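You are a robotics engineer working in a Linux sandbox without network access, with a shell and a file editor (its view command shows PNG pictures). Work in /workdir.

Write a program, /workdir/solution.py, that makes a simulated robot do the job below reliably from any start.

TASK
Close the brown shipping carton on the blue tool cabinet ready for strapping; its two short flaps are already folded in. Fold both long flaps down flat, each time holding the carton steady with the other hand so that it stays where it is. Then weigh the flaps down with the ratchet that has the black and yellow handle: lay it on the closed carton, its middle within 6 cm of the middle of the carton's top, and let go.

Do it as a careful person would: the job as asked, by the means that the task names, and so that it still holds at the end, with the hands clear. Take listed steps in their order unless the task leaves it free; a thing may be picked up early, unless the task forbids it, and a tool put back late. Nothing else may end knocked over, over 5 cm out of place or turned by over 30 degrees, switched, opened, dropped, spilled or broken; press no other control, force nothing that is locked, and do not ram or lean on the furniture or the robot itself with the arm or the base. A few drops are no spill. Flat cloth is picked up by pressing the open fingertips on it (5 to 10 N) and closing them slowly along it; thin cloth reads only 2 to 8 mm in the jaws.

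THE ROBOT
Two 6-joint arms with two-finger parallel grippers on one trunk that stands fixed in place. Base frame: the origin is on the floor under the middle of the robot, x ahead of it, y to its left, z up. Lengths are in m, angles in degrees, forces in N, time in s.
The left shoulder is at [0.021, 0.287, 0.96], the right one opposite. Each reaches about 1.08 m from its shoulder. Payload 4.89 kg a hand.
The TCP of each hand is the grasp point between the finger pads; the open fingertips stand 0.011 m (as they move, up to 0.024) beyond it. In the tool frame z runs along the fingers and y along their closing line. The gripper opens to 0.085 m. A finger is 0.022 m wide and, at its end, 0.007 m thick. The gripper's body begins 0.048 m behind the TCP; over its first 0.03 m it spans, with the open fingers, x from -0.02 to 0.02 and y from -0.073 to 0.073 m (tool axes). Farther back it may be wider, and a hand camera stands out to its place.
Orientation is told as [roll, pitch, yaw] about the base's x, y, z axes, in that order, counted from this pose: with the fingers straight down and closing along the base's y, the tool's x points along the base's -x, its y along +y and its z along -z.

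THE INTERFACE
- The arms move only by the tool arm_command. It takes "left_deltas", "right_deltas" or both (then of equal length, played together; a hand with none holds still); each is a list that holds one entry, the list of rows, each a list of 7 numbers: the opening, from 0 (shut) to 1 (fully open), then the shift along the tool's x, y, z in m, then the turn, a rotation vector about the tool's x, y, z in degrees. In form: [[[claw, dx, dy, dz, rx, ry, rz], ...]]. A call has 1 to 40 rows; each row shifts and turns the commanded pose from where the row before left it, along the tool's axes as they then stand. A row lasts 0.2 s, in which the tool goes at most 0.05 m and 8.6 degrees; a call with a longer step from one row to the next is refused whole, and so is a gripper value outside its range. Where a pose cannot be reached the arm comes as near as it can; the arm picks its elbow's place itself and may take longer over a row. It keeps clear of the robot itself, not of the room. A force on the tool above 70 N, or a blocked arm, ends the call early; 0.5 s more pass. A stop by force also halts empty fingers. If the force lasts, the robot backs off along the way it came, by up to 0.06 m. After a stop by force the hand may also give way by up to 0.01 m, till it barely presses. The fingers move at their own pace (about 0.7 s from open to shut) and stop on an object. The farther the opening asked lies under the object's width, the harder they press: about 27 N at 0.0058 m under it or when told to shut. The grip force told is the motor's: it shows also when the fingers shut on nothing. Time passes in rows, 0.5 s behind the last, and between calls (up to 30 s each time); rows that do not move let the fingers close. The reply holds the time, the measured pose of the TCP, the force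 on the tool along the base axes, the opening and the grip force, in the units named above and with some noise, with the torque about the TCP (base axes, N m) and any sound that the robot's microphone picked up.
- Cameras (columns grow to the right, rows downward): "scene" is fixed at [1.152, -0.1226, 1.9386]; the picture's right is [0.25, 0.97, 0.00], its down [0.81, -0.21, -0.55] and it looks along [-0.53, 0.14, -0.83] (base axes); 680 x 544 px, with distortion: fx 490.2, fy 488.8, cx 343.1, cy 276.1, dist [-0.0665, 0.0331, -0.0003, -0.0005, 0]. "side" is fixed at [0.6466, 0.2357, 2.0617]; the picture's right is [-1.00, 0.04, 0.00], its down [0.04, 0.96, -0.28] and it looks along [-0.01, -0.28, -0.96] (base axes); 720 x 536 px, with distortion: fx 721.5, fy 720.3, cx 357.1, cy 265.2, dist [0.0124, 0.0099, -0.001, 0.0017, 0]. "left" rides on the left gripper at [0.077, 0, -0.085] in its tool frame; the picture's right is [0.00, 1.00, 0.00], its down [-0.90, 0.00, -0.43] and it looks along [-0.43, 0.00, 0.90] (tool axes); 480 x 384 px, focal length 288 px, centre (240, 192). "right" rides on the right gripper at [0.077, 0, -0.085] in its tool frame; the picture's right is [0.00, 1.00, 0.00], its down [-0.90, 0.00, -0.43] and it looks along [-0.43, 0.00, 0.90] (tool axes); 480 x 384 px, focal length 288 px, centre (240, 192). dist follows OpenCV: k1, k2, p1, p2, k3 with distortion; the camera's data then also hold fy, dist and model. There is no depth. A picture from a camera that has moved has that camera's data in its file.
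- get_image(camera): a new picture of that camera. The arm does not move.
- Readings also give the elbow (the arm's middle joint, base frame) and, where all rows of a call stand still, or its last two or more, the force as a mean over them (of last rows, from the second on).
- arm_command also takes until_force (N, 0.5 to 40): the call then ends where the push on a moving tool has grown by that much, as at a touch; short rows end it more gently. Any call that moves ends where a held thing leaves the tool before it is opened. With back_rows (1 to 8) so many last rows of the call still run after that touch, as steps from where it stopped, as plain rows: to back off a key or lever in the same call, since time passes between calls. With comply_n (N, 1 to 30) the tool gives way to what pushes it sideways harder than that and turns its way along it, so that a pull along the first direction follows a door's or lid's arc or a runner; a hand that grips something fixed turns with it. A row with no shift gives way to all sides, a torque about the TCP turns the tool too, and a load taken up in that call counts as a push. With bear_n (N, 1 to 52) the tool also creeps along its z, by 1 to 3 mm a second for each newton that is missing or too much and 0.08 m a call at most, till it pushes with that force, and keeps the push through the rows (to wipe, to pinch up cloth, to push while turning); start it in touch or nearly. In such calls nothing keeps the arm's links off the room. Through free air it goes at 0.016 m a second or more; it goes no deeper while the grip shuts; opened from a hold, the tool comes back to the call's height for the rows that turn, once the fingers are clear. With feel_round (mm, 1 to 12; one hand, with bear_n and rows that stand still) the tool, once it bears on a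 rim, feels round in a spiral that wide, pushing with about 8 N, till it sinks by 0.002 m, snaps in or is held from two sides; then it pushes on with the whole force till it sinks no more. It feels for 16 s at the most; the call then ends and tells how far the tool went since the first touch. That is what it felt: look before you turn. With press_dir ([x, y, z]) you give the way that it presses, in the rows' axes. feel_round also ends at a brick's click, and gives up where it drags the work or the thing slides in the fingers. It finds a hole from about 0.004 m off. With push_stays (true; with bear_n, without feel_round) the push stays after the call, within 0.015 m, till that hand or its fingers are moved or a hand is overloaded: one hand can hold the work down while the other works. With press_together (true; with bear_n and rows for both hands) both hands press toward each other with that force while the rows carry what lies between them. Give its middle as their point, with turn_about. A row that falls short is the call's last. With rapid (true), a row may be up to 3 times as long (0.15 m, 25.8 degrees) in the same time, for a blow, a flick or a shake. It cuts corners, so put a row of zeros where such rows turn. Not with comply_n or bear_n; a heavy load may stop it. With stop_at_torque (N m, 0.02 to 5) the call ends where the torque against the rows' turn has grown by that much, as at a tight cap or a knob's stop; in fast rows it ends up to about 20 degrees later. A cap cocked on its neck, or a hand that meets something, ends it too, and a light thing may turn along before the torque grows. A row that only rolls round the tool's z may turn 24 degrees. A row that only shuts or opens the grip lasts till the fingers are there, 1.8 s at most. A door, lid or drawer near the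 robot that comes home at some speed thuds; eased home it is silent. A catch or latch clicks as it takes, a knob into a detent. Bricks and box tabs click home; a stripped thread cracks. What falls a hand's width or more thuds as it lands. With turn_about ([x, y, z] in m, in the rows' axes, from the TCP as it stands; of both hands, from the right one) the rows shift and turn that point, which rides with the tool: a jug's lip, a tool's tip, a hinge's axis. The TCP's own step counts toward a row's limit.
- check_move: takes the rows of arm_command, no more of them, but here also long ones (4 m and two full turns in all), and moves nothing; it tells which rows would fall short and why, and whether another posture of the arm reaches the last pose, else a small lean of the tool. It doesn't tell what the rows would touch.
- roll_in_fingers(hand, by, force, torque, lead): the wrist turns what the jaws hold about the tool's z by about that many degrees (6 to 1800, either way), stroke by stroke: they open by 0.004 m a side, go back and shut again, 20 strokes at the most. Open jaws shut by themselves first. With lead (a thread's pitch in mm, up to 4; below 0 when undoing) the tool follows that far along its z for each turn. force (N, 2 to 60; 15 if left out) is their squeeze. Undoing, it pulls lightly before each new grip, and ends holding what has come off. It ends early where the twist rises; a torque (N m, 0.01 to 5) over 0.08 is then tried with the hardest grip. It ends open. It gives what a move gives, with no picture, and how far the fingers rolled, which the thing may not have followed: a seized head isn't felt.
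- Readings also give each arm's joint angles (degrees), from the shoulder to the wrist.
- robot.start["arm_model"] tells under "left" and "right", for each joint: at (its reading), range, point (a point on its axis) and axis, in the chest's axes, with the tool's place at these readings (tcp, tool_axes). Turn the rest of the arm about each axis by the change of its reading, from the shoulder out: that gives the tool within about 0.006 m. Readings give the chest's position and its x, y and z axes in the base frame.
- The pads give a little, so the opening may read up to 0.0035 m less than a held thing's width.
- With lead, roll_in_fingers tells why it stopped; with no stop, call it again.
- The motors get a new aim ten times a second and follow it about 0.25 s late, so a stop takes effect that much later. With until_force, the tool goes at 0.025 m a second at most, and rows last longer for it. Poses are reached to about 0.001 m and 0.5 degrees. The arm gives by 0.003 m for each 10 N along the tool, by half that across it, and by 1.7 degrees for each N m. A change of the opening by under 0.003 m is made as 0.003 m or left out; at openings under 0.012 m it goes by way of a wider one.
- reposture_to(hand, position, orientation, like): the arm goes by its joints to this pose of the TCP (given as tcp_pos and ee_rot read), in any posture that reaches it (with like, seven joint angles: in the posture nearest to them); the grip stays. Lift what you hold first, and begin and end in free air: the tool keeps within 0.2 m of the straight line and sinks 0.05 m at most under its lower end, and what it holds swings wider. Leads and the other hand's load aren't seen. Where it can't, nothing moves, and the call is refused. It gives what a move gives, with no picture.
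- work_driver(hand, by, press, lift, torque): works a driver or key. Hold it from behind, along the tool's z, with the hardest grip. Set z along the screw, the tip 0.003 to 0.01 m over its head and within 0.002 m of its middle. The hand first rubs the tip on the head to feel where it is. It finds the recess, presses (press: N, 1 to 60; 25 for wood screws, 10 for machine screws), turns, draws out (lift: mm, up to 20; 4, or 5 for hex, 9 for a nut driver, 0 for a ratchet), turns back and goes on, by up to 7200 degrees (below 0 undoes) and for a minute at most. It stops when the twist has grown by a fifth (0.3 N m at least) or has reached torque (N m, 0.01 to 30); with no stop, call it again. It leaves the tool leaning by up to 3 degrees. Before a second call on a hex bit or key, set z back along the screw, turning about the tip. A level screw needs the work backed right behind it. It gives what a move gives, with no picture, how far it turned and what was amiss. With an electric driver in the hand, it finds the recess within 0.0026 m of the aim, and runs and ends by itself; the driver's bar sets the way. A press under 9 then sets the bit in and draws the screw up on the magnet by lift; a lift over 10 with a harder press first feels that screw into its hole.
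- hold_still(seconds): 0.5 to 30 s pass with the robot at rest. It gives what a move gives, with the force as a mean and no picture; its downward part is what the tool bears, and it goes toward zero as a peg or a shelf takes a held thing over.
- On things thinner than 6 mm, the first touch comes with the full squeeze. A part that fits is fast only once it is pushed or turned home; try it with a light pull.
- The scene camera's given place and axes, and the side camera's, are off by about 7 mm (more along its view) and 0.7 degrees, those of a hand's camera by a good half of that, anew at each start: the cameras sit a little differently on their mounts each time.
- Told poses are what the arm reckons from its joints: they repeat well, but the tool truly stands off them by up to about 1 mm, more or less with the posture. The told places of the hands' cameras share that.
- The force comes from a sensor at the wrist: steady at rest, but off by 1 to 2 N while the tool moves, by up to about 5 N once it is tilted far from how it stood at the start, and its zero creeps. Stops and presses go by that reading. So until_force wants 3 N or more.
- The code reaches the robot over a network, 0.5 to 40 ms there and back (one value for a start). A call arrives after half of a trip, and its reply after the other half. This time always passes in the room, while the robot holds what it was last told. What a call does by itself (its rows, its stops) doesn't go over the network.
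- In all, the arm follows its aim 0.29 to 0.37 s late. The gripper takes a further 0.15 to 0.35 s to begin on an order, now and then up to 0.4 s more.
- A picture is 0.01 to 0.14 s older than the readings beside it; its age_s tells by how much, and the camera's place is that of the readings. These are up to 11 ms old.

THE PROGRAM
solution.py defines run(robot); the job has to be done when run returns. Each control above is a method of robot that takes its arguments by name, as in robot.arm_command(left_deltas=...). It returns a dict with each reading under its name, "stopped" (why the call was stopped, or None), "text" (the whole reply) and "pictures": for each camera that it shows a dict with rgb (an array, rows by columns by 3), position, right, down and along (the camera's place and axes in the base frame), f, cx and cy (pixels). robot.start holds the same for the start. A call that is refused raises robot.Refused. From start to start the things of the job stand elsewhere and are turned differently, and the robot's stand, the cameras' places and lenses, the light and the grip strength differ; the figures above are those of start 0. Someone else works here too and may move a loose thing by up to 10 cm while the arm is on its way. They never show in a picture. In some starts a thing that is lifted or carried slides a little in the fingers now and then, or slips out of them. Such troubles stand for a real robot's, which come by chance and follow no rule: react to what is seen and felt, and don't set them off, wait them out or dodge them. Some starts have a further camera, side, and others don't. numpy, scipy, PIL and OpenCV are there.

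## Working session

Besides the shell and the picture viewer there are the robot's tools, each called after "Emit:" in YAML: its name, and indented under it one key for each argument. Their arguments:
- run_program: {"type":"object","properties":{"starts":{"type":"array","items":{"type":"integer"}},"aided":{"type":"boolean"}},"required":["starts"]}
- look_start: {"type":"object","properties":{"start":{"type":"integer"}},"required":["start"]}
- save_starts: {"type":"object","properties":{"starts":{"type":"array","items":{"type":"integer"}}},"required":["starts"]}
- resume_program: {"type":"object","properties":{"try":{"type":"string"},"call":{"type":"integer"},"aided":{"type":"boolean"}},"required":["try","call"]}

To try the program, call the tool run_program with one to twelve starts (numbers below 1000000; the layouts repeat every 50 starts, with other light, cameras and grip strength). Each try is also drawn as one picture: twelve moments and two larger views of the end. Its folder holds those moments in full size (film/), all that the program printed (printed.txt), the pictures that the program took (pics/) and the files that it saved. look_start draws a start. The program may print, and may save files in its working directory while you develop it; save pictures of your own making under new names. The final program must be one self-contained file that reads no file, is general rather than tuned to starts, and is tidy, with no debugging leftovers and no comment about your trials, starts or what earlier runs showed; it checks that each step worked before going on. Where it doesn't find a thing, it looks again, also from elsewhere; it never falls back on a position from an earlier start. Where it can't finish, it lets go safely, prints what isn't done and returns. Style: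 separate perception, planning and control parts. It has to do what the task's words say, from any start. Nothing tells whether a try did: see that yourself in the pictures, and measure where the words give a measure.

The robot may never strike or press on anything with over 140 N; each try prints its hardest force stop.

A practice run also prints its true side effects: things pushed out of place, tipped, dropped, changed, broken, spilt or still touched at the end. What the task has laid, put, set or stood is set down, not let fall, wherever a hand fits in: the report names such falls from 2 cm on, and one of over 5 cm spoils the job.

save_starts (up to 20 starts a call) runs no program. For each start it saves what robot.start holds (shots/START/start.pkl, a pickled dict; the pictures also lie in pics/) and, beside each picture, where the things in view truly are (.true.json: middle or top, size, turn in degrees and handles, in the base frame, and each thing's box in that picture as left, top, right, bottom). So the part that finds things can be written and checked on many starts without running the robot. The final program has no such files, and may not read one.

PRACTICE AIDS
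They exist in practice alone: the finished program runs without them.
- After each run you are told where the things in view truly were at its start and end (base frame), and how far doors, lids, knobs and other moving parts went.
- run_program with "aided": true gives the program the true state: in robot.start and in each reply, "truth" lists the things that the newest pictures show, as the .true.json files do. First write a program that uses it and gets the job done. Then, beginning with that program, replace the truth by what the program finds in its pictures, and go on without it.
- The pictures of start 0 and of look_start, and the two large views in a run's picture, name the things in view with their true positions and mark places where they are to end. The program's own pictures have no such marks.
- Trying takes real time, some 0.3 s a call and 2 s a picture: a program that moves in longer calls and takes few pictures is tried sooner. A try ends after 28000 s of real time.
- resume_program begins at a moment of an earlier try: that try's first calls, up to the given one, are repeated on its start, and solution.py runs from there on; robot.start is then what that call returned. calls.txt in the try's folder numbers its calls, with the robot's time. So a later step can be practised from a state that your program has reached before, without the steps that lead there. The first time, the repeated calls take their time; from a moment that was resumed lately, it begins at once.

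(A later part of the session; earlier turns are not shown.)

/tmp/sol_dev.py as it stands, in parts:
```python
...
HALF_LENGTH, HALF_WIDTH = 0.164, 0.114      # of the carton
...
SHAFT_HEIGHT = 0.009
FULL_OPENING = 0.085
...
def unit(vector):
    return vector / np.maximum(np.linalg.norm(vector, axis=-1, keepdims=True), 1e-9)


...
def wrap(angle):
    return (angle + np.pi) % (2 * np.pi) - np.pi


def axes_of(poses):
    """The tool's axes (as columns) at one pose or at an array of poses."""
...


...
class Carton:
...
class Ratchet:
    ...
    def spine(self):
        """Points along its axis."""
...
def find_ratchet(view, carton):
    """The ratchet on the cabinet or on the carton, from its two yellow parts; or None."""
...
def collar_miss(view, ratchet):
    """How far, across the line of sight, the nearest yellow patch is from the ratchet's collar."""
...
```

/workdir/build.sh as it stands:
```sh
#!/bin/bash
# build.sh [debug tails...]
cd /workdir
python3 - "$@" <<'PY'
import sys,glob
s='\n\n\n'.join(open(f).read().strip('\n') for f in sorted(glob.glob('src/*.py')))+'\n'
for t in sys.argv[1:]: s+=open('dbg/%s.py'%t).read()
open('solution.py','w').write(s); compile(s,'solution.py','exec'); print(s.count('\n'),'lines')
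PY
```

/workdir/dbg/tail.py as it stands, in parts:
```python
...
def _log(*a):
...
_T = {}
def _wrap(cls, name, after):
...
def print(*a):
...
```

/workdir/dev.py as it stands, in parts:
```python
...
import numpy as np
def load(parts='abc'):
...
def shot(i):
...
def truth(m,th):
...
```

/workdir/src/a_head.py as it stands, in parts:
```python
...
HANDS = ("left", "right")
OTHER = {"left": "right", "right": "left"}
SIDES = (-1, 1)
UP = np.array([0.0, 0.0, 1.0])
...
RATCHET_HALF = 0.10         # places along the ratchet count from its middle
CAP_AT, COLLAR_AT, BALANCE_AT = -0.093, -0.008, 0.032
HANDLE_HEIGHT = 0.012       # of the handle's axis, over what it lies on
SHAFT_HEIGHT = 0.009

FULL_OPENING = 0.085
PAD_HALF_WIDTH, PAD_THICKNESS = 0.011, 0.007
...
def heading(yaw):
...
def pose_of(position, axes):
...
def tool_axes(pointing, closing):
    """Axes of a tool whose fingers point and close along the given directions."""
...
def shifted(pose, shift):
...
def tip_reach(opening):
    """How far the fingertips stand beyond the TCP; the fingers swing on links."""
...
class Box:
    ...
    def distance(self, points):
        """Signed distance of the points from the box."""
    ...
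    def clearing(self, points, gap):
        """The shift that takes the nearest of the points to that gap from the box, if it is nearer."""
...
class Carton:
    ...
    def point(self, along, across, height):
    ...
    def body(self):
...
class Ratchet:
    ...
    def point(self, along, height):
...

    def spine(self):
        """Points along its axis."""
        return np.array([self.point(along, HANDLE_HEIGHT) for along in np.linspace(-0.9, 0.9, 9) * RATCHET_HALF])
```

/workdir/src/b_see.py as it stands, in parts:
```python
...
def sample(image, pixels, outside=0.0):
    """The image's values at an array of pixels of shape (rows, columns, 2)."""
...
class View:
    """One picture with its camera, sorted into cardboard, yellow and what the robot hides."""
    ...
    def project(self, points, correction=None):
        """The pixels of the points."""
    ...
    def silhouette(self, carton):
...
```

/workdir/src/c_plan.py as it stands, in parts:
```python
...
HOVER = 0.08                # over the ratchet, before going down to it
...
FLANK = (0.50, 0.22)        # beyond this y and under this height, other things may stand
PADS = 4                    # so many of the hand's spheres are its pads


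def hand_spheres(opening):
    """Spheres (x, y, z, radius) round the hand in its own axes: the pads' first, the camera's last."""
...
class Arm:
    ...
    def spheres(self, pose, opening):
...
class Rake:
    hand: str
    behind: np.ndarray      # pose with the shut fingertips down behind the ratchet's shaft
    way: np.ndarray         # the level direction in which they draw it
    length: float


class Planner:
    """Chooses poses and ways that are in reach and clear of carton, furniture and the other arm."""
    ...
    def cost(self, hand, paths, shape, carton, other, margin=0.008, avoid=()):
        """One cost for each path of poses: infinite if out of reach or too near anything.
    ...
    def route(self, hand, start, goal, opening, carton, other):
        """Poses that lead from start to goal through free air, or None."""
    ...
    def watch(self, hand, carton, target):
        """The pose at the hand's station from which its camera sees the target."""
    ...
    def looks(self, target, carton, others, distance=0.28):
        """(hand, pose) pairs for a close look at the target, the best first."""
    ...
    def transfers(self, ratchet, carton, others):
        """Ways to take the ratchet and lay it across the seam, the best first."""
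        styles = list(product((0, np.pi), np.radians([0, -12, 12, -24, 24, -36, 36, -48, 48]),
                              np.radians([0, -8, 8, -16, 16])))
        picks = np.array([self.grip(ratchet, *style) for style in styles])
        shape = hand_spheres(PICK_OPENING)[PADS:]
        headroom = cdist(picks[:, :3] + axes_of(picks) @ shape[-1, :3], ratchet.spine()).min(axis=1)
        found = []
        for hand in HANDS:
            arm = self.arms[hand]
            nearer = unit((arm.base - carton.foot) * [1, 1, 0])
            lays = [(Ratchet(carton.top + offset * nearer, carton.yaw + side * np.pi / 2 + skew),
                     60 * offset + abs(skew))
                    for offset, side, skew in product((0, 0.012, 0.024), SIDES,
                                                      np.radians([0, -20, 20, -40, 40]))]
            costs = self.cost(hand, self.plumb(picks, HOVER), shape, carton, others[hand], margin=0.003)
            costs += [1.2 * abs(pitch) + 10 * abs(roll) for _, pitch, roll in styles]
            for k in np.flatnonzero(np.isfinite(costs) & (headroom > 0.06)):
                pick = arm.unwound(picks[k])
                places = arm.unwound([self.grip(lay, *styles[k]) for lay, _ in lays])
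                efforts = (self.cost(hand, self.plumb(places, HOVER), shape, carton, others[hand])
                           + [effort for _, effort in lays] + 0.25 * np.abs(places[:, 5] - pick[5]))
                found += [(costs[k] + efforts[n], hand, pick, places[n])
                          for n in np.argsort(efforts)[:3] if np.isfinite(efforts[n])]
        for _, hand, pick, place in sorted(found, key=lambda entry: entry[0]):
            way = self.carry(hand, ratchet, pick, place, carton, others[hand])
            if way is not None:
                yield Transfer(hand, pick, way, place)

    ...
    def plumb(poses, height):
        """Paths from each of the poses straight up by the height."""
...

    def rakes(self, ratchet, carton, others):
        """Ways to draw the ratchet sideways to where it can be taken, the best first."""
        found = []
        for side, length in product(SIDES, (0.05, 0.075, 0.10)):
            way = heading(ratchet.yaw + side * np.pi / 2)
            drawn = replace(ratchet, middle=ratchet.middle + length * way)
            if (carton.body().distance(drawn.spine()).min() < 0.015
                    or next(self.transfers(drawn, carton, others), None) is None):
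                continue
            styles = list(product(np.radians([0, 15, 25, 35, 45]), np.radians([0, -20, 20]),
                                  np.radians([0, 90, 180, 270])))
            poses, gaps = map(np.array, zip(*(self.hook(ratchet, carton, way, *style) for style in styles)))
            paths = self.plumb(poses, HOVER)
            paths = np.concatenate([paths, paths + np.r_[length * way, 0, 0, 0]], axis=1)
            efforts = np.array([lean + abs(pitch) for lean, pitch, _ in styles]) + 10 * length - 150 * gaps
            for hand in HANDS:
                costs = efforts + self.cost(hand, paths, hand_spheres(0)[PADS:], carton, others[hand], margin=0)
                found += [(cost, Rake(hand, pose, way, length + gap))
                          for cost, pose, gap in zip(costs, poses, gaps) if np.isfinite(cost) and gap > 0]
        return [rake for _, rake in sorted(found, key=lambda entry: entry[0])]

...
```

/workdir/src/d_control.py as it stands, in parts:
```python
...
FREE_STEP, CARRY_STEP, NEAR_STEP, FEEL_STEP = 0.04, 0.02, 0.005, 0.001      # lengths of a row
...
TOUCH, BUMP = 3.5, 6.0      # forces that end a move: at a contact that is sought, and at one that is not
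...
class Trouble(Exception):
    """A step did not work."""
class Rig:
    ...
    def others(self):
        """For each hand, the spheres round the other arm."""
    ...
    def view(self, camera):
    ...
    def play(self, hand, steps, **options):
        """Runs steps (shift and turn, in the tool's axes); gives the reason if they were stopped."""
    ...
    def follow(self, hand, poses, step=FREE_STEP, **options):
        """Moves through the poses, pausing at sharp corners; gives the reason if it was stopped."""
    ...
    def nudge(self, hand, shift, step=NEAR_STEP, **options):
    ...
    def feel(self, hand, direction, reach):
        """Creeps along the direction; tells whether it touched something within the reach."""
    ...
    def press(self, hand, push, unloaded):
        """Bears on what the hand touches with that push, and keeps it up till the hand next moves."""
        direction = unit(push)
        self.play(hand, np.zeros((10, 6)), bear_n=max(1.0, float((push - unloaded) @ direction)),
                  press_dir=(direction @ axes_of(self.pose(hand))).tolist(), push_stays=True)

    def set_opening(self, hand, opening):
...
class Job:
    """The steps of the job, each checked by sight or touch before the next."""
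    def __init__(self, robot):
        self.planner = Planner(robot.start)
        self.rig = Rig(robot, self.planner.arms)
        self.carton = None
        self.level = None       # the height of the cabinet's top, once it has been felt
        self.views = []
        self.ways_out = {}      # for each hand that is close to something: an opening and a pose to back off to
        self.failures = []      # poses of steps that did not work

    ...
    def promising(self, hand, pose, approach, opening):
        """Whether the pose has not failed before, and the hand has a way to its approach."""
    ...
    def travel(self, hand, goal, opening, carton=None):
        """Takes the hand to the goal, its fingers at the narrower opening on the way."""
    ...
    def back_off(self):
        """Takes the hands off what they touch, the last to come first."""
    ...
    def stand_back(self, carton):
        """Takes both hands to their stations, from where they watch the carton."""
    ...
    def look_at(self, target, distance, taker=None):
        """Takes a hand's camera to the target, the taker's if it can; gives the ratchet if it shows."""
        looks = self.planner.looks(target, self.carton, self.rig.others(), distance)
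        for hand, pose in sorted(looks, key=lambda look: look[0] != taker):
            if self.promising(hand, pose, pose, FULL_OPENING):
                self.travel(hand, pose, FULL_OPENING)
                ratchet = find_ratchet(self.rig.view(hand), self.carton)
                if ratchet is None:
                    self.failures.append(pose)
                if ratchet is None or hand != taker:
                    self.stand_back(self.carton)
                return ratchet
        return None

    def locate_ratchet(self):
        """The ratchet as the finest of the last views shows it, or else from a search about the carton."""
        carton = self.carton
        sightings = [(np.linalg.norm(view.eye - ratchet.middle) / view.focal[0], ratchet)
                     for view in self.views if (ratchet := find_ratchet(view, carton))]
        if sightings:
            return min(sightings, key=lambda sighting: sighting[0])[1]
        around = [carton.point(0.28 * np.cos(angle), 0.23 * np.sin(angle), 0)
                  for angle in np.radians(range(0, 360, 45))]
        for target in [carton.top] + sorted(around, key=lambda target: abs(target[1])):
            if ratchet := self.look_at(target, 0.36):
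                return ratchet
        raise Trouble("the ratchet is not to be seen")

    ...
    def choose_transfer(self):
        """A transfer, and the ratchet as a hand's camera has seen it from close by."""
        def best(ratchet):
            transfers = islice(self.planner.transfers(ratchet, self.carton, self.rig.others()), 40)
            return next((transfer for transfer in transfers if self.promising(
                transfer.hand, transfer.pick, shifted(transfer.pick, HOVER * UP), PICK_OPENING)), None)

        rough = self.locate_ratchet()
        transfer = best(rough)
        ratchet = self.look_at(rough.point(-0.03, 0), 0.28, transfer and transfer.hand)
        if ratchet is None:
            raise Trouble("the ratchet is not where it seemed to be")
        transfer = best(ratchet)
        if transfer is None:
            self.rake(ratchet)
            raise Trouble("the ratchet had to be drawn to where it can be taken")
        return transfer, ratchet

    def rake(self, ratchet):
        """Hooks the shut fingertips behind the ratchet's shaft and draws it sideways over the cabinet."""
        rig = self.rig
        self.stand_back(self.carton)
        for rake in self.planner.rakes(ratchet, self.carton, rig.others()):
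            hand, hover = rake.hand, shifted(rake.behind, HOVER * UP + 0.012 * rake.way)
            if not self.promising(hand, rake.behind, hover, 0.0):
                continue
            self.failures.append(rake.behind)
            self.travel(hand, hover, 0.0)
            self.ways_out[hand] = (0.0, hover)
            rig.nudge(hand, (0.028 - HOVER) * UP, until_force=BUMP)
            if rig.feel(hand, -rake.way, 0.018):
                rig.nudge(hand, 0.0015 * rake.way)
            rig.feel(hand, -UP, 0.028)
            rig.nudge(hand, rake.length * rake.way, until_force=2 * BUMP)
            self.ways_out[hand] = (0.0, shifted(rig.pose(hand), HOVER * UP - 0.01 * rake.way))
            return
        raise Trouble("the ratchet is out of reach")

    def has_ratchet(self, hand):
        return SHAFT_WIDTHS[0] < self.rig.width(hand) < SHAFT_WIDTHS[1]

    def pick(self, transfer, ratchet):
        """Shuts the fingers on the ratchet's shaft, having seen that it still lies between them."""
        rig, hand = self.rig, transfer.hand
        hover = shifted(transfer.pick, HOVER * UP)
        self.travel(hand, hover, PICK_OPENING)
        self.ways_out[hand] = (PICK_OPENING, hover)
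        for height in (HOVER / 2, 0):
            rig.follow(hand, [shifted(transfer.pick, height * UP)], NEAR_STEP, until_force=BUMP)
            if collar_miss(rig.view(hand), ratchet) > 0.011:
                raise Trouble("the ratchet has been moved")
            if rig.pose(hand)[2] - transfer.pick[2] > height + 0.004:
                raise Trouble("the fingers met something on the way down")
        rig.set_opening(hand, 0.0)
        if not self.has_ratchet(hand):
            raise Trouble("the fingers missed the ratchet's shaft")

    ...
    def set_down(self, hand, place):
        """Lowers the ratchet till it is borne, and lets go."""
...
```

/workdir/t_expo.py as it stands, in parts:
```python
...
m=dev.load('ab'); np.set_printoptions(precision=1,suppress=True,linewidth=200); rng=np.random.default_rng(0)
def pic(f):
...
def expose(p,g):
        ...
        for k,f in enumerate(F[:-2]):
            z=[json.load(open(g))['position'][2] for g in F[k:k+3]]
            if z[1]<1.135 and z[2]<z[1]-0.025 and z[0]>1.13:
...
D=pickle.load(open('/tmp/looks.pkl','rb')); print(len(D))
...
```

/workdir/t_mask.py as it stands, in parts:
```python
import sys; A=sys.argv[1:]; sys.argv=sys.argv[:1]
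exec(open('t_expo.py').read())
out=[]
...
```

View /workdir/v/a.png

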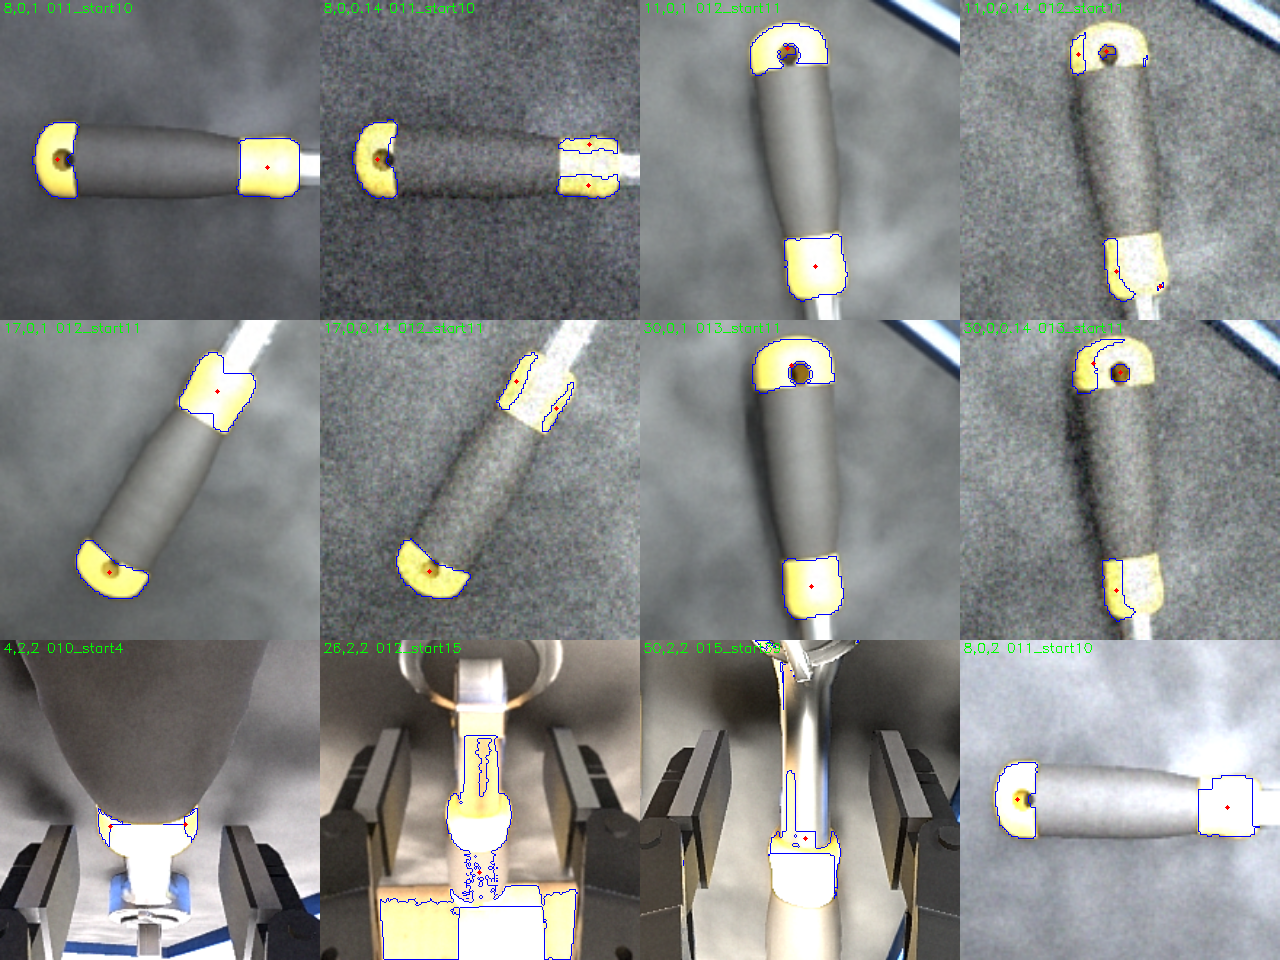

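```bash
cd /workdir && grep -n "ratchet side\|PRINT\|\[12.0\]" runs/013_start17/log.txt | cut -c1-170; python3 - <<'E'
import cv2,glob,numpy as np
F=sorted(glob.glob('/workdir/runs/013_start17/pics/*_side.png')); print(len(F))
ims=[]
for k,f in enumerate(F[8:]):
    im=cv2.resize(cv2.imread(f),(320,238),interpolation=cv2.INTER_AREA); cv2.putText(im,f[-12:-9],(3,14),0,0.5,(0,0,255),1); ims.append(im)
while len(ims)%5: ims.append(ims[0]*0)
cv2.imwrite('/workdir/v/a.png',np.vstack([np.hstack(ims[k:k+5]) for k in range(0,len(ims),5)]))
E
```

```text
62:  ratchet side (array([ 768.5, -231.2,  960.2]), '69') err [-5.1  7.2  0.4]
75:PRINT drop 0.03 wall 0.090 rel yaw -127 11 [0.956, 1.0]
76:PRINT Setback: test drop.
85:  ratchet side (array([702.4, -91.8, 960.2]), '-128') err [ 4.6 -4.8 -1.1]
98:PRINT drop 0.015 wall 0.046 rel yaw 1 4 [0.96, 1.005]
99:PRINT Setback: test drop.
108:  ratchet side (array([667.6, -49. , 960.2]), '1') err [-5.4 -1.9 -0. ]
117:    [262] play right 16 [12.0] [ 705.3  -94.5 1014.9] [34.9  0.9 91.3] w 0.0 F [1.9, -0.2, 0.6] o [-0.6, 0.2, -1.0] 0.2 
118:PRINT Setback: the ratchet had to be drawn to where it can be taken.
126:  ratchet side (array([667.4, -48.8, 960.2]), '1') err [-5.6 -1.7  0.1]
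136:    [311] play right 16 [12.0] [704.9 -93.6 989.3] [25.1  0.5 90.9] w 0.0 F [1.1, 1.4, 1.0] o [-0.3, 0.4, -1.4] 0.1 
137:PRINT Setback: the ratchet had to be drawn to where it can be taken.
145:  ratchet side (array([ 693.6, -126.4,  960.2]), '47') err [-6.   3.1 -0.9]
158:PRINT drop 0.005 wall 0.090 rel yaw -40 0 [0.96, 0.992]
159:PRINT Setback: test drop.
168:  ratchet side (array([837.1, -94.4, 960.2]), '-41') err [-3.1 -7.  -1.2]
177:    [402] play right 21 [12.0] [ 821.  -165.2  989.7] [ 18.8 -16.5  48.9] w 0.0 F [2.6, 1.7, 2.7] o [-0.8, -1.1, -1.1] 0.1 
178:PRINT Setback: the ratchet had to be drawn to where it can be taken.
186:  ratchet side (array([ 791. , -131.2,  960.2]), '-79') err [ 0.5 -8.3 -0.8]
199:PRINT drop -0.005 wall 0.111 rel yaw 47 127 [0.948, 0.997]
200:PRINT Setback: test drop.
209:  ratchet side (array([ 688.6, -110.8,  960.2]), '48') err [-5.5  7.7  0.7]
231:  ratchet side (array([ 794.1,  111.2, 1148.2]), '69') err [-2.7  7.4  0.4]
232:PRINT Done: the carton is closed and the ratchet lies on it.
22
```

View /workdir/v/a.png

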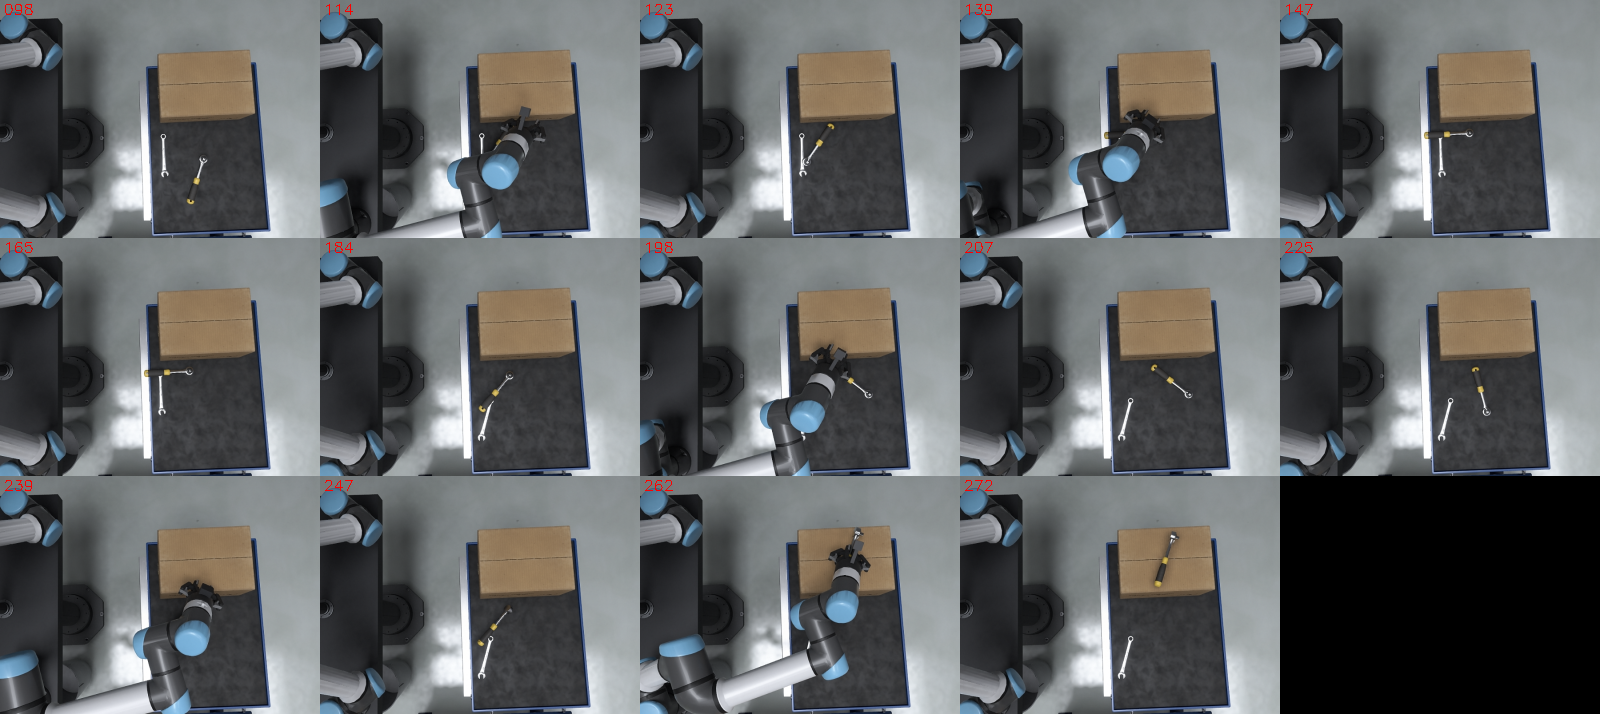

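```bash
cd /workdir && cp -r src /tmp/src_v2 && python3 - <<'E'
s=open('src/b_see.py').read()
s+='''

def clutter(view, ratchet, carton):
    """Points about the ratchet at which the view shows something light on the dark mat: a tool or the rim."""
    span = np.arange(-0.24, 0.24, 0.004)
    points = ratchet.middle + np.stack(np.meshgrid(span, span, [0.0]), axis=-1)[:, :, 0]
    pixels = view.project(points)
    in_view = cv2.erode(sample(view.visible * (1 - view.silhouette(carton)), pixels), np.ones((5, 5))) > 0.99
    lighter = cv2.morphologyEx(sample(view.logs[..., 2], pixels), cv2.MORPH_TOPHAT, np.ones((11, 11)))
    found = points[in_view & (lighter > 0.5)]
    return found[cdist(found, ratchet.spine()).min(axis=1) > 0.036]
'''
open('src/b_see.py','w').write(s)
E
cat > t_clut.py <<'E'
import sys; A=sys.argv[1:]; sys.argv=sys.argv[:1]
exec(open('t_expo.py').read())
P=dev.load('abc'); S=dev.shot(0)[0]; out=[]
for a in A:
    n,g=a.split(','); c,r,F=D[int(n)]; p=expose(pic(F[0]),float(g))
    cam=np.array([p['right'],p['down'],p['along']]).T; T=cam@np.array([[0,1,0],[-0.9,0,-0.43],[-0.43,0,0.9]]); sp=P.hand_spheres(0.085); sp=np.c_[(sp[:,:3]-[0.077,0,-0.085])@T.T+p['position'],sp[:,3]]
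    v=m.View('left',p,sp); r=m.Ratchet(*r); C=m.Carton(*c,(0,0))
    im=np.clip(p['rgb'][...,::-1]*(1/float(g) if float(g)<1 else 1),0,255).astype(np.uint8).copy()
    for q in v.project(m.clutter(v,r,C)): cv2.circle(im,tuple(q.astype(int).tolist()),1,(0,0,255),-1)
    im=cv2.resize(im,(320,256),interpolation=cv2.INTER_AREA); cv2.putText(im,a+' '+F[0].split('/')[1],(3,12),0,0.45,(0,255,0),1); out.append(im)
while len(out)%5: out.append(out[0]*0)
cv2.imwrite('v/a.png',np.vstack([np.hstack(out[k:k+5]) for k in range(0,len(out),5)]))
E
python3 t_clut.py 0,1 4,1 6,1 8,1 11,1 17,1 20,1 24,1 28,1 35,1 36,1 37,1 38,1 40,1 44,1 46,1 50,1 36,0.14 37,2 8,2
```

```text
52
```

View /workdir/v/a.png

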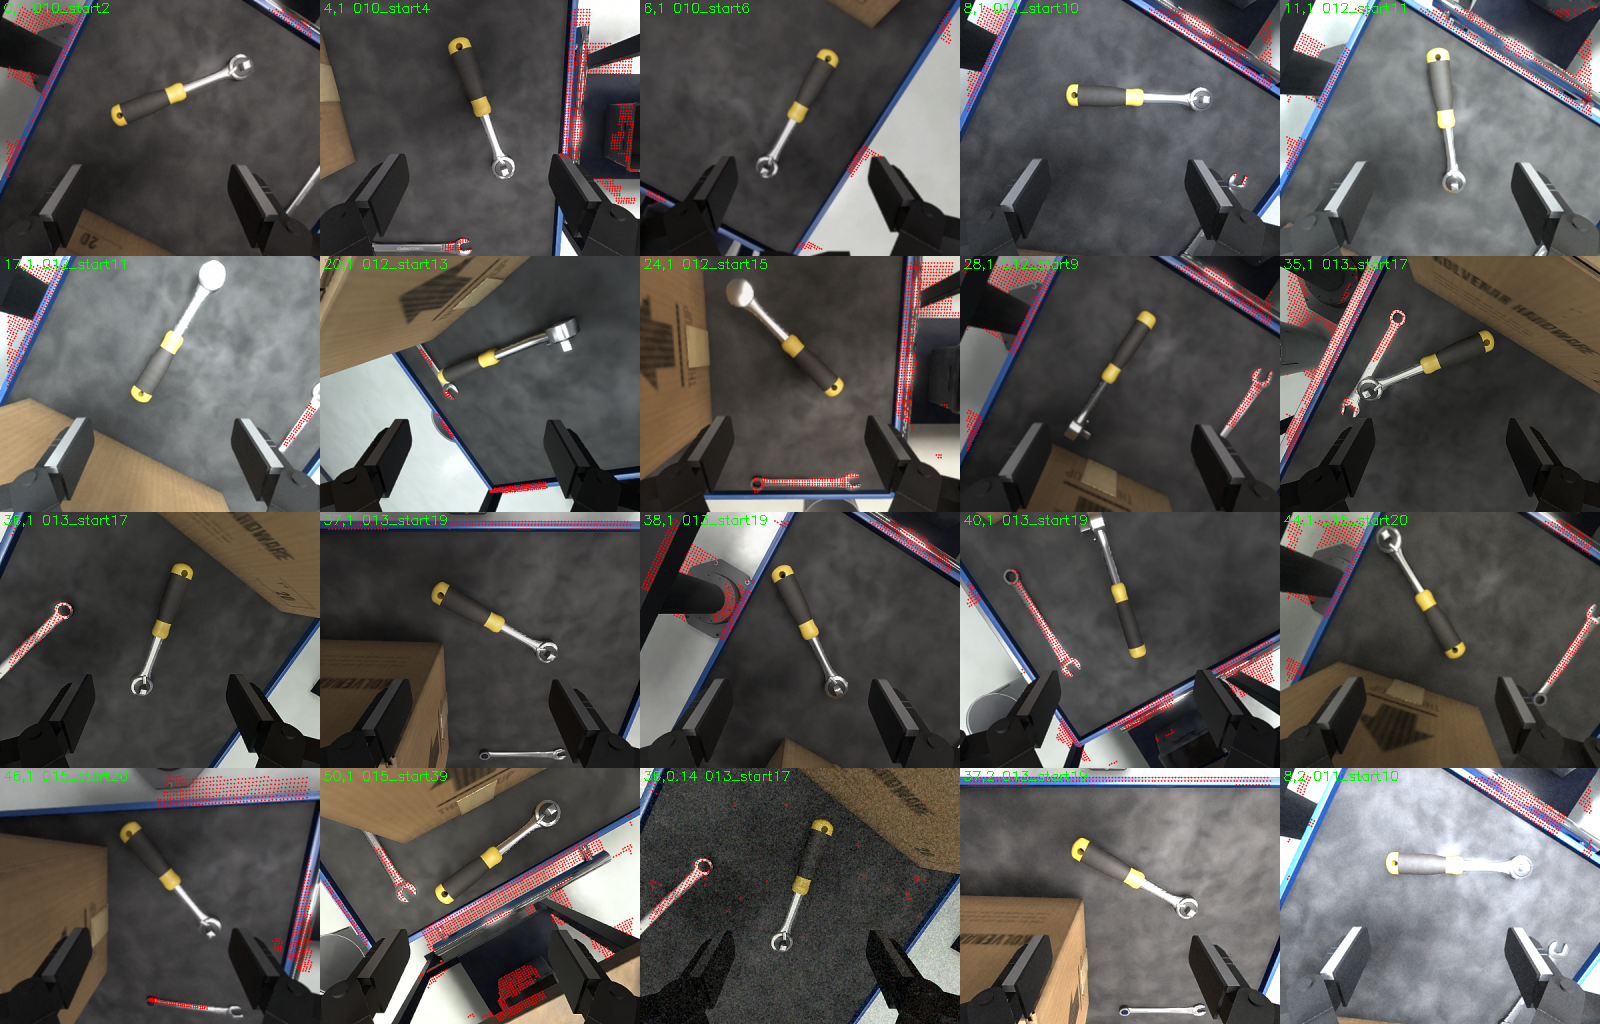

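```bash
cd /workdir && python3 - <<'E'
s=open('src/b_see.py').read()
s=s[:s.index("def clutter")]+'''def clutter(view, ratchet, carton):
    """Points about the ratchet at which the view shows something lighter than the cabinet's mat."""
    span = np.arange(-0.24, 0.24, 0.004)
    points = ratchet.middle + np.stack(np.meshgrid(span, span, [0.0]), axis=-1)[:, :, 0]
    pixels = view.project(points)
    apart = np.linalg.norm(points[:, :, None] - ratchet.spine(), axis=3).min(axis=2)
    shown = cv2.erode(sample(view.visible * (1 - view.silhouette(carton)), pixels), np.ones((5, 5))) > 0.99
    light = sample(view.logs[..., 2], pixels)
    mat = np.median(light[(apart > 0.02) & (apart < 0.05)])
    odd = (light - mat > 0.9) | (cv2.morphologyEx(light, cv2.MORPH_TOPHAT, np.ones((11, 11))) > 0.5)
    odd = cv2.morphologyEx(odd.astype(np.uint8), cv2.MORPH_OPEN, np.ones((2, 2))) > 0
    return points[odd & shown & (apart > 0.036)]
'''
open('src/b_see.py','w').write(s)

s=open('src/a_head.py').read()
s=s.replace('''    def spine(self):
        """Points along its axis."""
        return np.array([self.point(along, HANDLE_HEIGHT) for along in np.linspace(-0.9, 0.9, 9) * RATCHET_HALF])
''','''    def spine(self):
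        """Points along its axis."""
        return np.array([self.point(part * RATCHET_HALF, HANDLE_HEIGHT) for part in np.linspace(-0.9, 0.9, 9)])

    def shoved(self, along, stroke):
        """Where a push at that place takes it: pushed at an end, it swings about the other one."""
        swing = int(along / RATCHET_HALF) / (2 * RATCHET_HALF)
        yaw = self.yaw + swing * (stroke @ heading(self.yaw + np.pi / 2))
        return Ratchet(self.point(along, 0) + stroke - along * heading(yaw), yaw)
''')
open('src/a_head.py','w').write(s)

s=open('src/c_plan.py').read()
s=s.replace('''    behind: np.ndarray      # pose with the shut fingertips down behind the ratchet's shaft
    way: np.ndarray         # the level direction in which they draw it
    length: float
''','''    behind: np.ndarray      # pose with the shut fingertips down behind a part of the ratchet
    touching: np.ndarray    # pose with them at that part
    stroke: np.ndarray      # the shift that then takes the ratchet along
''')
s=s.replace("np.radians([0, -20, 20, -40, 40]))]\n            costs = self.cost(hand, self.plumb(picks","np.radians([0, -20, 20, -40, 40, -60, 60]))]\n            costs = self.cost(hand, self.plumb(picks")
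s=s.replace("60 * offset + abs(skew))","60 * offset + 2 * skew ** 2)")
s=s[:s.index("    def rakes(")]+'''    def rakes(self, ratchet, clutter, carton, others):
        """Ways to shove the ratchet to where it can be taken, or else off the carton's wall; the best first."""
        found = []
        for (along, slant), side, length in product(SHOVES, SIDES, (0.035, 0.05, 0.075, 0.10)):
            stroke = length * heading(ratchet.yaw + side * slant)
            track = [ratchet.shoved(along, part * stroke) for part in np.linspace(0, 1, 8)]
            swept = length * np.mean([np.any(cdist(step.spine(), clutter) < 0.02) for step in track])
            walls = [carton.body().distance(step.spine()) for step in track]
            if swept > 0.035 or walls[-1].min() < min(0.012, walls[0].min() - 0.004):
                continue
            effort = 10 * length + 100 * swept
            if next(self.transfers(track[-1], carton, others), None) is None:
                if walls[-1].mean() < walls[0].mean() + 0.012 or walls[0].mean() > 0.05:
                    continue
                effort += 6 - 100 * walls[-1].mean()
            behind, touching, efforts = self.hooks(ratchet, carton, along, side)
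            paths = np.concatenate([self.plumb(poses, HOVER)
                                    for poses in (behind, touching + np.r_[stroke, 0, 0, 0])], axis=1)
            for hand in HANDS:
                costs = efforts + self.cost(hand, paths, hand_spheres(0)[PADS:], carton, others[hand], margin=0)
                found += [(effort + costs[k], Rake(hand, behind[k], touching[k], stroke))
                          for k in np.flatnonzero(np.isfinite(costs))]
        return [rake for _, rake in sorted(found, key=lambda entry: entry[0])]

    @staticmethod
    def hooks(ratchet, carton, along, side):
        """Poses with the shut fingertips behind the ratchet's shaft or an end, poses touching it, and costs."""
        axis, aside = heading(ratchet.yaw), heading(ratchet.yaw + side * np.pi / 2)
        toward, radius = (aside, SHAFT_RADIUS) if along == BALANCE_AT else (-np.sign(along) * axis, 0)
        hooks = []
        for lean, pitch, turn in product(np.radians([0, 15, 25, 35, 45]), np.radians([0, -20, 20]),
                                         np.radians([0, 90, 180, 270])):
            axes = tool_axes(np.tan(pitch) * axis - np.tan(lean) * aside - UP, heading(ratchet.yaw + turn))
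            depth, width, height = np.abs([toward, aside, UP] @ axes[:, :2]) @ [PAD_HALF_WIDTH, PAD_THICKNESS]
            touching = ratchet.point(along, height + 0.003) - (radius + depth) * toward
            behind = touching - 0.016 * toward
            behind = behind + carton.body().clearing(behind[None], width + 0.001) * [1, 1, 0]
            touching = touching + carton.body().clearing(touching[None], width + 0.001) * [1, 1, 0]
            gap = (ratchet.point(along, 0) - behind) @ toward - radius - depth
            hooks.append([*(pose_of(tip - axes[:, 2] * tip_reach(0), axes) for tip in (behind, touching)),
                          lean + abs(pitch) + 150 * (0.016 - gap) if gap > -0.006 else np.inf])
        return [np.array(column) for column in zip(*hooks)]
'''
s=s.replace("PADS = 4                    # so many of the hand's spheres are its pads\n","""PADS = 4                    # so many of the hand's spheres are its pads
SHOVES = ((BALANCE_AT, np.radians(90)),     # places at which to shove the ratchet, and the slant to its axis
          (-RATCHET_HALF, np.radians(35)), (RATCHET_HALF, np.radians(145)))
""")
open('src/c_plan.py','w').write(s)
s=open('src/a_head.py').read()
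s=s.replace("SHAFT_HEIGHT = 0.009\n","SHAFT_HEIGHT, SHAFT_RADIUS = 0.009, 0.008\n")
open('src/a_head.py','w').write(s)
E
cat > t_rake.py <<'E'
import dev,time,sys,numpy as np
m=dev.load('ac'); np.set_printoptions(precision=3,suppress=True,linewidth=200); NO=np.zeros((0,3))
def test(i,q):
    s,th=dev.shot(i); c,r=dev.truth(m,th); P=m.Planner(s); c=m.replace(c,rises=(0,0))
    oth={h:P.arms[m.OTHER[h]].spheres(P.watch(m.OTHER[h],c,c.top),0.085) for h in m.HANDS}
    q=q(c,r); t=time.time(); o=''
    for _ in range(4):
        if next(P.transfers(q,c,oth),None): return o+'T(%.0fs)'%(time.time()-t)
        R=P.rakes(q,NO,c,oth)
        R=next((k for k in R if P.route(k.hand,P.watch(k.hand,c,c.top),m.shifted(k.touching,m.HOVER*m.UP),0,c,oth[k.hand]) is not None),None)
        if R is None: return o+'NONE'
        a=R.stroke@m.heading(q.yaw); along=m.BALANCE_AT if abs(a)<1e-3 else -np.sign(a)*m.RATCHET_HALF
        o+='%s%.0f,%.0f>'%('s' if abs(a)<1e-3 else 'e',np.degrees(np.hypot(*R.behind[3:5])),100*np.linalg.norm(R.stroke)); q=q.shoved(along,R.stroke)
    return o+'LOOP'
if len(sys.argv)<3: print([test(0,lambda c,r:m.Ratchet(np.array([x,-0.217,0.96]),np.radians(105))) for x in (0.93,0.969,1.0,1.03)])
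for i in map(int,sys.argv[1].split(',')):
    def q(c,r,d,f):
        v=r.middle-c.foot; a,b=v@c.along/m.HALF_LENGTH,v@c.across/m.HALF_WIDTH
        if abs(a)>abs(b): return m.Ratchet(c.point(np.sign(a)*(m.HALF_LENGTH+d),0,0),c.yaw+np.pi/2+f)
        return m.Ratchet(c.point(0,np.sign(b)*(m.HALF_WIDTH+d),0),c.yaw+f)
    print(i,*[test(i,lambda c,r:q(c,r,d,f)) for d,f in ((0.008,0),(0.013,np.pi),(0.02,0),(0.03,np.pi),(0.05,0))],flush=True)
E
(python3 t_rake.py 1,2,3,9 > /tmp/o1 2>&1 & python3 t_rake.py 6,17,27,30 x > /tmp/o2 2>&1; wait); cat /tmp/o1 /tmp/o2
```

```text
['T(0s)', 's35,4>T(5s)', 's35,8>T(4s)', 'e35,10>T(2s)']
1 e35,8>T(4s) e35,8>T(5s) e25,8>T(6s) e15,4>T(7s) T(0s)
2 e35,7>T(4s) e35,8>T(4s) e25,7>T(5s) e31,5>T(6s) T(0s)
3 e35,8>T(4s) e35,8>T(6s) e25,8>T(6s) e25,4>T(8s) T(0s)
9 e35,8>T(5s) e35,8>T(6s) e25,8>T(6s) e15,4>T(9s) T(0s)
6 e35,8>T(4s) e35,7>T(6s) e25,8>T(6s) e25,4>T(9s) T(0s)
17 e35,10>s47,5>e0,4>T(9s) e35,7>T(3s) e38,10>T(3s) e25,4>T(4s) e15,10>e0,4>T(10s)
27 e35,8>T(2s) e38,10>e20,7>NONE e38,8>T(2s) s47,5>e0,4>T(5s) T(0s)
30 e35,10>e20,10>NONE e35,7>T(2s) e25,10>e20,8>T(4s) e25,4>T(3s) e15,8>e20,4>T(8s)
```

```bash
cd /workdir && python3 - <<'E'
s=open('src/c_plan.py').read()
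s=s.replace("effort = 10 * length + 100 * swept\n","effort = 10 * length + 100 * swept + 10 * abs(along)\n")
open('src/c_plan.py','w').write(s)

s=open('src/d_control.py').read()
old=s[s.index("        rough = self.locate_ratchet()"):s.index("    def has_ratchet")]
new='''        rough = self.locate_ratchet()
        transfer = best(rough)
        ratchet = self.look_at(rough.point(-0.03, 0), 0.28, transfer and transfer.hand)
        if ratchet is None:
            raise Trouble("the ratchet is not where it seemed to be")
        transfer = best(ratchet)
        balance = ratchet.point(BALANCE_AT, SHAFT_HEIGHT)
        failed_here = sum(np.linalg.norm(failure[:3] - balance) < 0.03 for failure in self.failures)
        if (transfer is None or failed_here >= 3) and (rake := self.choose_rake(ratchet)):
            self.rake(rake)
            raise Trouble("the ratchet had to be shoved to where it can be taken")
        if transfer is None:
            raise Trouble("the ratchet is out of reach")
        return transfer, ratchet

    def choose_rake(self, ratchet):
        self.stand_back(self.carton)
        in_the_way = clutter(self.close_view, ratchet, self.carton)
        rakes = self.planner.rakes(ratchet, in_the_way, self.carton, self.rig.others())
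        return next((rake for rake in rakes if self.promising(
            rake.hand, rake.behind, shifted(rake.touching, HOVER * UP), 0.0)), None)

    def rake(self, rake):
        """Sets the shut fingertips down behind the ratchet and shoves it over the cabinet."""
        rig, hand = self.rig, rake.hand
        hover = shifted(rake.touching, HOVER * UP)
        self.failures.append(rake.behind)
        self.travel(hand, hover, 0.0)
        self.ways_out[hand] = (0.0, hover)
        rig.nudge(hand, (0.028 - HOVER) * UP, until_force=BUMP)
        if rig.feel(hand, -rake.toward, (rake.touching - rake.behind)[:3] @ rake.toward + 0.006):
            rig.nudge(hand, 0.0015 * rake.toward)
        rig.feel(hand, -UP, 0.03)
        touching = np.r_[rake.touching[:2], rig.pose(hand)[2] + 0.0015, rake.touching[3:]]
        rig.follow(hand, [touching, shifted(touching, rake.stroke)], NEAR_STEP, until_force=2 * BUMP)
        self.ways_out[hand] = (0.0, shifted(rig.pose(hand), HOVER * UP - 0.008 * rake.toward))

'''
s=s.replace(old,new)
old=s[s.index("        looks = self.planner.looks("):s.index("    def locate_ratchet")]
new='''        looks = self.planner.looks(target, self.carton, self.rig.others(), distance)
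        for hand, pose in sorted(looks, key=lambda look: (self.misses[look[0]] // 2, look[0] != taker)):
            if self.promising(hand, pose, pose, FULL_OPENING):
                self.travel(hand, pose, FULL_OPENING)
                self.close_view = self.rig.view(hand)
                ratchet = find_ratchet(self.close_view, self.carton)
                if ratchet is None:
                    self.failures.append(pose)
                    self.misses[hand] += 1
                if ratchet is None or hand != taker:
                    self.stand_back(self.carton)
                return ratchet
        return None

'''
s=s.replace(old,new)
s=s.replace('''            if collar_miss(rig.view(hand), ratchet) > 0.011:
                raise Trouble("the ratchet has been moved")''','''            if self.misses[hand] < 3 and collar_miss(rig.view(hand), ratchet) > 0.011:
                self.misses[hand] += 1
                raise Trouble("the ratchet does not show where it lay")''')
s=s.replace('''        self.views = []
''','''        self.views = []         # of the last survey
        self.close_view = None  # of the last close look
        self.misses = dict.fromkeys(HANDS, 0)   # how often each hand's camera has failed to show the ratchet
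''')
s=s.replace('''        self.play(hand, np.zeros((10, 6)), bear_n=max(1.0, float((push - unloaded) @ direction)),
                  press_dir=(direction @ axes_of(self.pose(hand))).tolist(), push_stays=True)
''','''        for _ in range(3):
            if not self.play(hand, np.zeros((10, 6)), bear_n=max(1.0, float((push - unloaded) @ direction)),
                             press_dir=(direction @ axes_of(self.pose(hand))).tolist(), push_stays=True):
                return
''')
open('src/d_control.py','w').write(s)

s=open('src/c_plan.py').read()
s=s.replace('''    touching: np.ndarray    # pose with them at that part
''','''    touching: np.ndarray    # pose with them at that part
    toward: np.ndarray      # the level direction in which they meet it
''')
s=s.replace("behind, touching, efforts = self.hooks(ratchet, carton, along, side)","""aside = heading(ratchet.yaw + side * np.pi / 2)
            toward = aside if along == BALANCE_AT else -np.sign(along) * heading(ratchet.yaw)
            behind, touching, efforts = self.hooks(ratchet, carton, along, toward, aside)""")
s=s.replace("Rake(hand, behind[k], touching[k], stroke)","Rake(hand, behind[k], touching[k], toward, stroke)")
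s=s.replace("def hooks(ratchet, carton, along, side):","def hooks(ratchet, carton, along, toward, aside):")
s=s.replace('''        axis, aside = heading(ratchet.yaw), heading(ratchet.yaw + side * np.pi / 2)
        toward, radius = (aside, SHAFT_RADIUS) if along == BALANCE_AT else (-np.sign(along) * axis, 0)
''','''        axis, radius = heading(ratchet.yaw), SHAFT_RADIUS * abs(toward @ aside)
''')
open('src/c_plan.py','w').write(s)
E
cat > dbg/wall.py <<'E'

_WALLS = [(0.010, 0.0), (0.010, np.pi)]
_lay = Job.lay
def _wall_lay(self, transfer):
    """test: lays the ratchet beside the carton's wall and pushes it against it"""
    if not _WALLS: return _lay(self, transfer)
    d, flip = _WALLS.pop(0); hand, rig, c = transfer.hand, self.rig, self.carton; r = self._r
    v = r.middle - c.foot; a, b = v @ c.along / HALF_LENGTH, v @ c.across / HALF_WIDTH
    n, h = (np.sign(a) * c.along, HALF_LENGTH) if abs(a) > abs(b) else (np.sign(b) * c.across, HALF_WIDTH)
    yaw = np.arctan2(n[1], n[0]) + np.pi / 2; turn = wrap(2 * (yaw - r.yaw)) / 2
    if flip: turn = turn - np.pi * np.sign(transfer.pick[5] + turn)
    q = Ratchet(c.foot + n * (h + 0.085), r.yaw + turn)
    R = Rotation.from_rotvec(turn * UP).as_matrix()
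    place = pose_of(q.middle + R @ (transfer.pick[:3] - r.middle), R @ axes_of(transfer.pick))
    mid = shifted(transfer.pick, 0.03 * UP + (0.04 * n if flip else 0)); end = shifted(place, 0.03 * UP + (0.04 * n if flip else 0))
    rig.follow(hand, [shifted(transfer.pick, 0.03 * UP), mid, end, shifted(place, 0.03 * UP)], CARRY_STEP)
    self.set_down(hand, place); self.back_off()
    ax = tool_axes(-UP - np.tan(0.6) * n, heading(q.yaw) * np.sign(heading(q.yaw) @ axes_of(place)[:, 1] + 1e-6) + 0 * n)
    tip = q.point(0.02, 0.009) + 0.04 * n
    p0 = pose_of(tip - ax[:, 2] * tip_reach(0), ax)
    self.travel(hand, shifted(p0, 0.08 * UP), 0.0); rig.follow(hand, [p0], NEAR_STEP, until_force=BUMP)
    rig.nudge(hand, -n * (0.04 + 0.085 - d - 0.019), until_force=6.0)
    self.ways_out[hand] = (0.0, shifted(rig.pose(hand), 0.08 * UP + 0.02 * n)); self.back_off()
    rig.view('side'); t = _T.get('ratchet', {})
    _log('PRINT wall', '%.3f' % c.body().distance(np.r_[t['centre'][:2], 1.05]), 'rel yaw %.0f' % np.degrees(wrap(np.radians(t['yaw']) - yaw)), t.get('tilt'))
    raise Trouble("test wall")
Job.lay = _wall_lay
_pick = Job.pick
def _pick2(self, transfer, ratchet):
    self._r = ratchet; return _pick(self, transfer, ratchet)
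Job.pick = _pick2
_wrap(Job, 'rake', lambda job, r, k: _log('PRINT rake', k.hand[0], 'lean %.0f' % np.degrees(np.hypot(*k.behind[3:5])), 'cos %.1f' % (unit(k.stroke) @ k.toward), 'len %.0f' % (1000 * np.linalg.norm(k.stroke))))
E
./build.sh tail wall
```

```text
1423 lines
```

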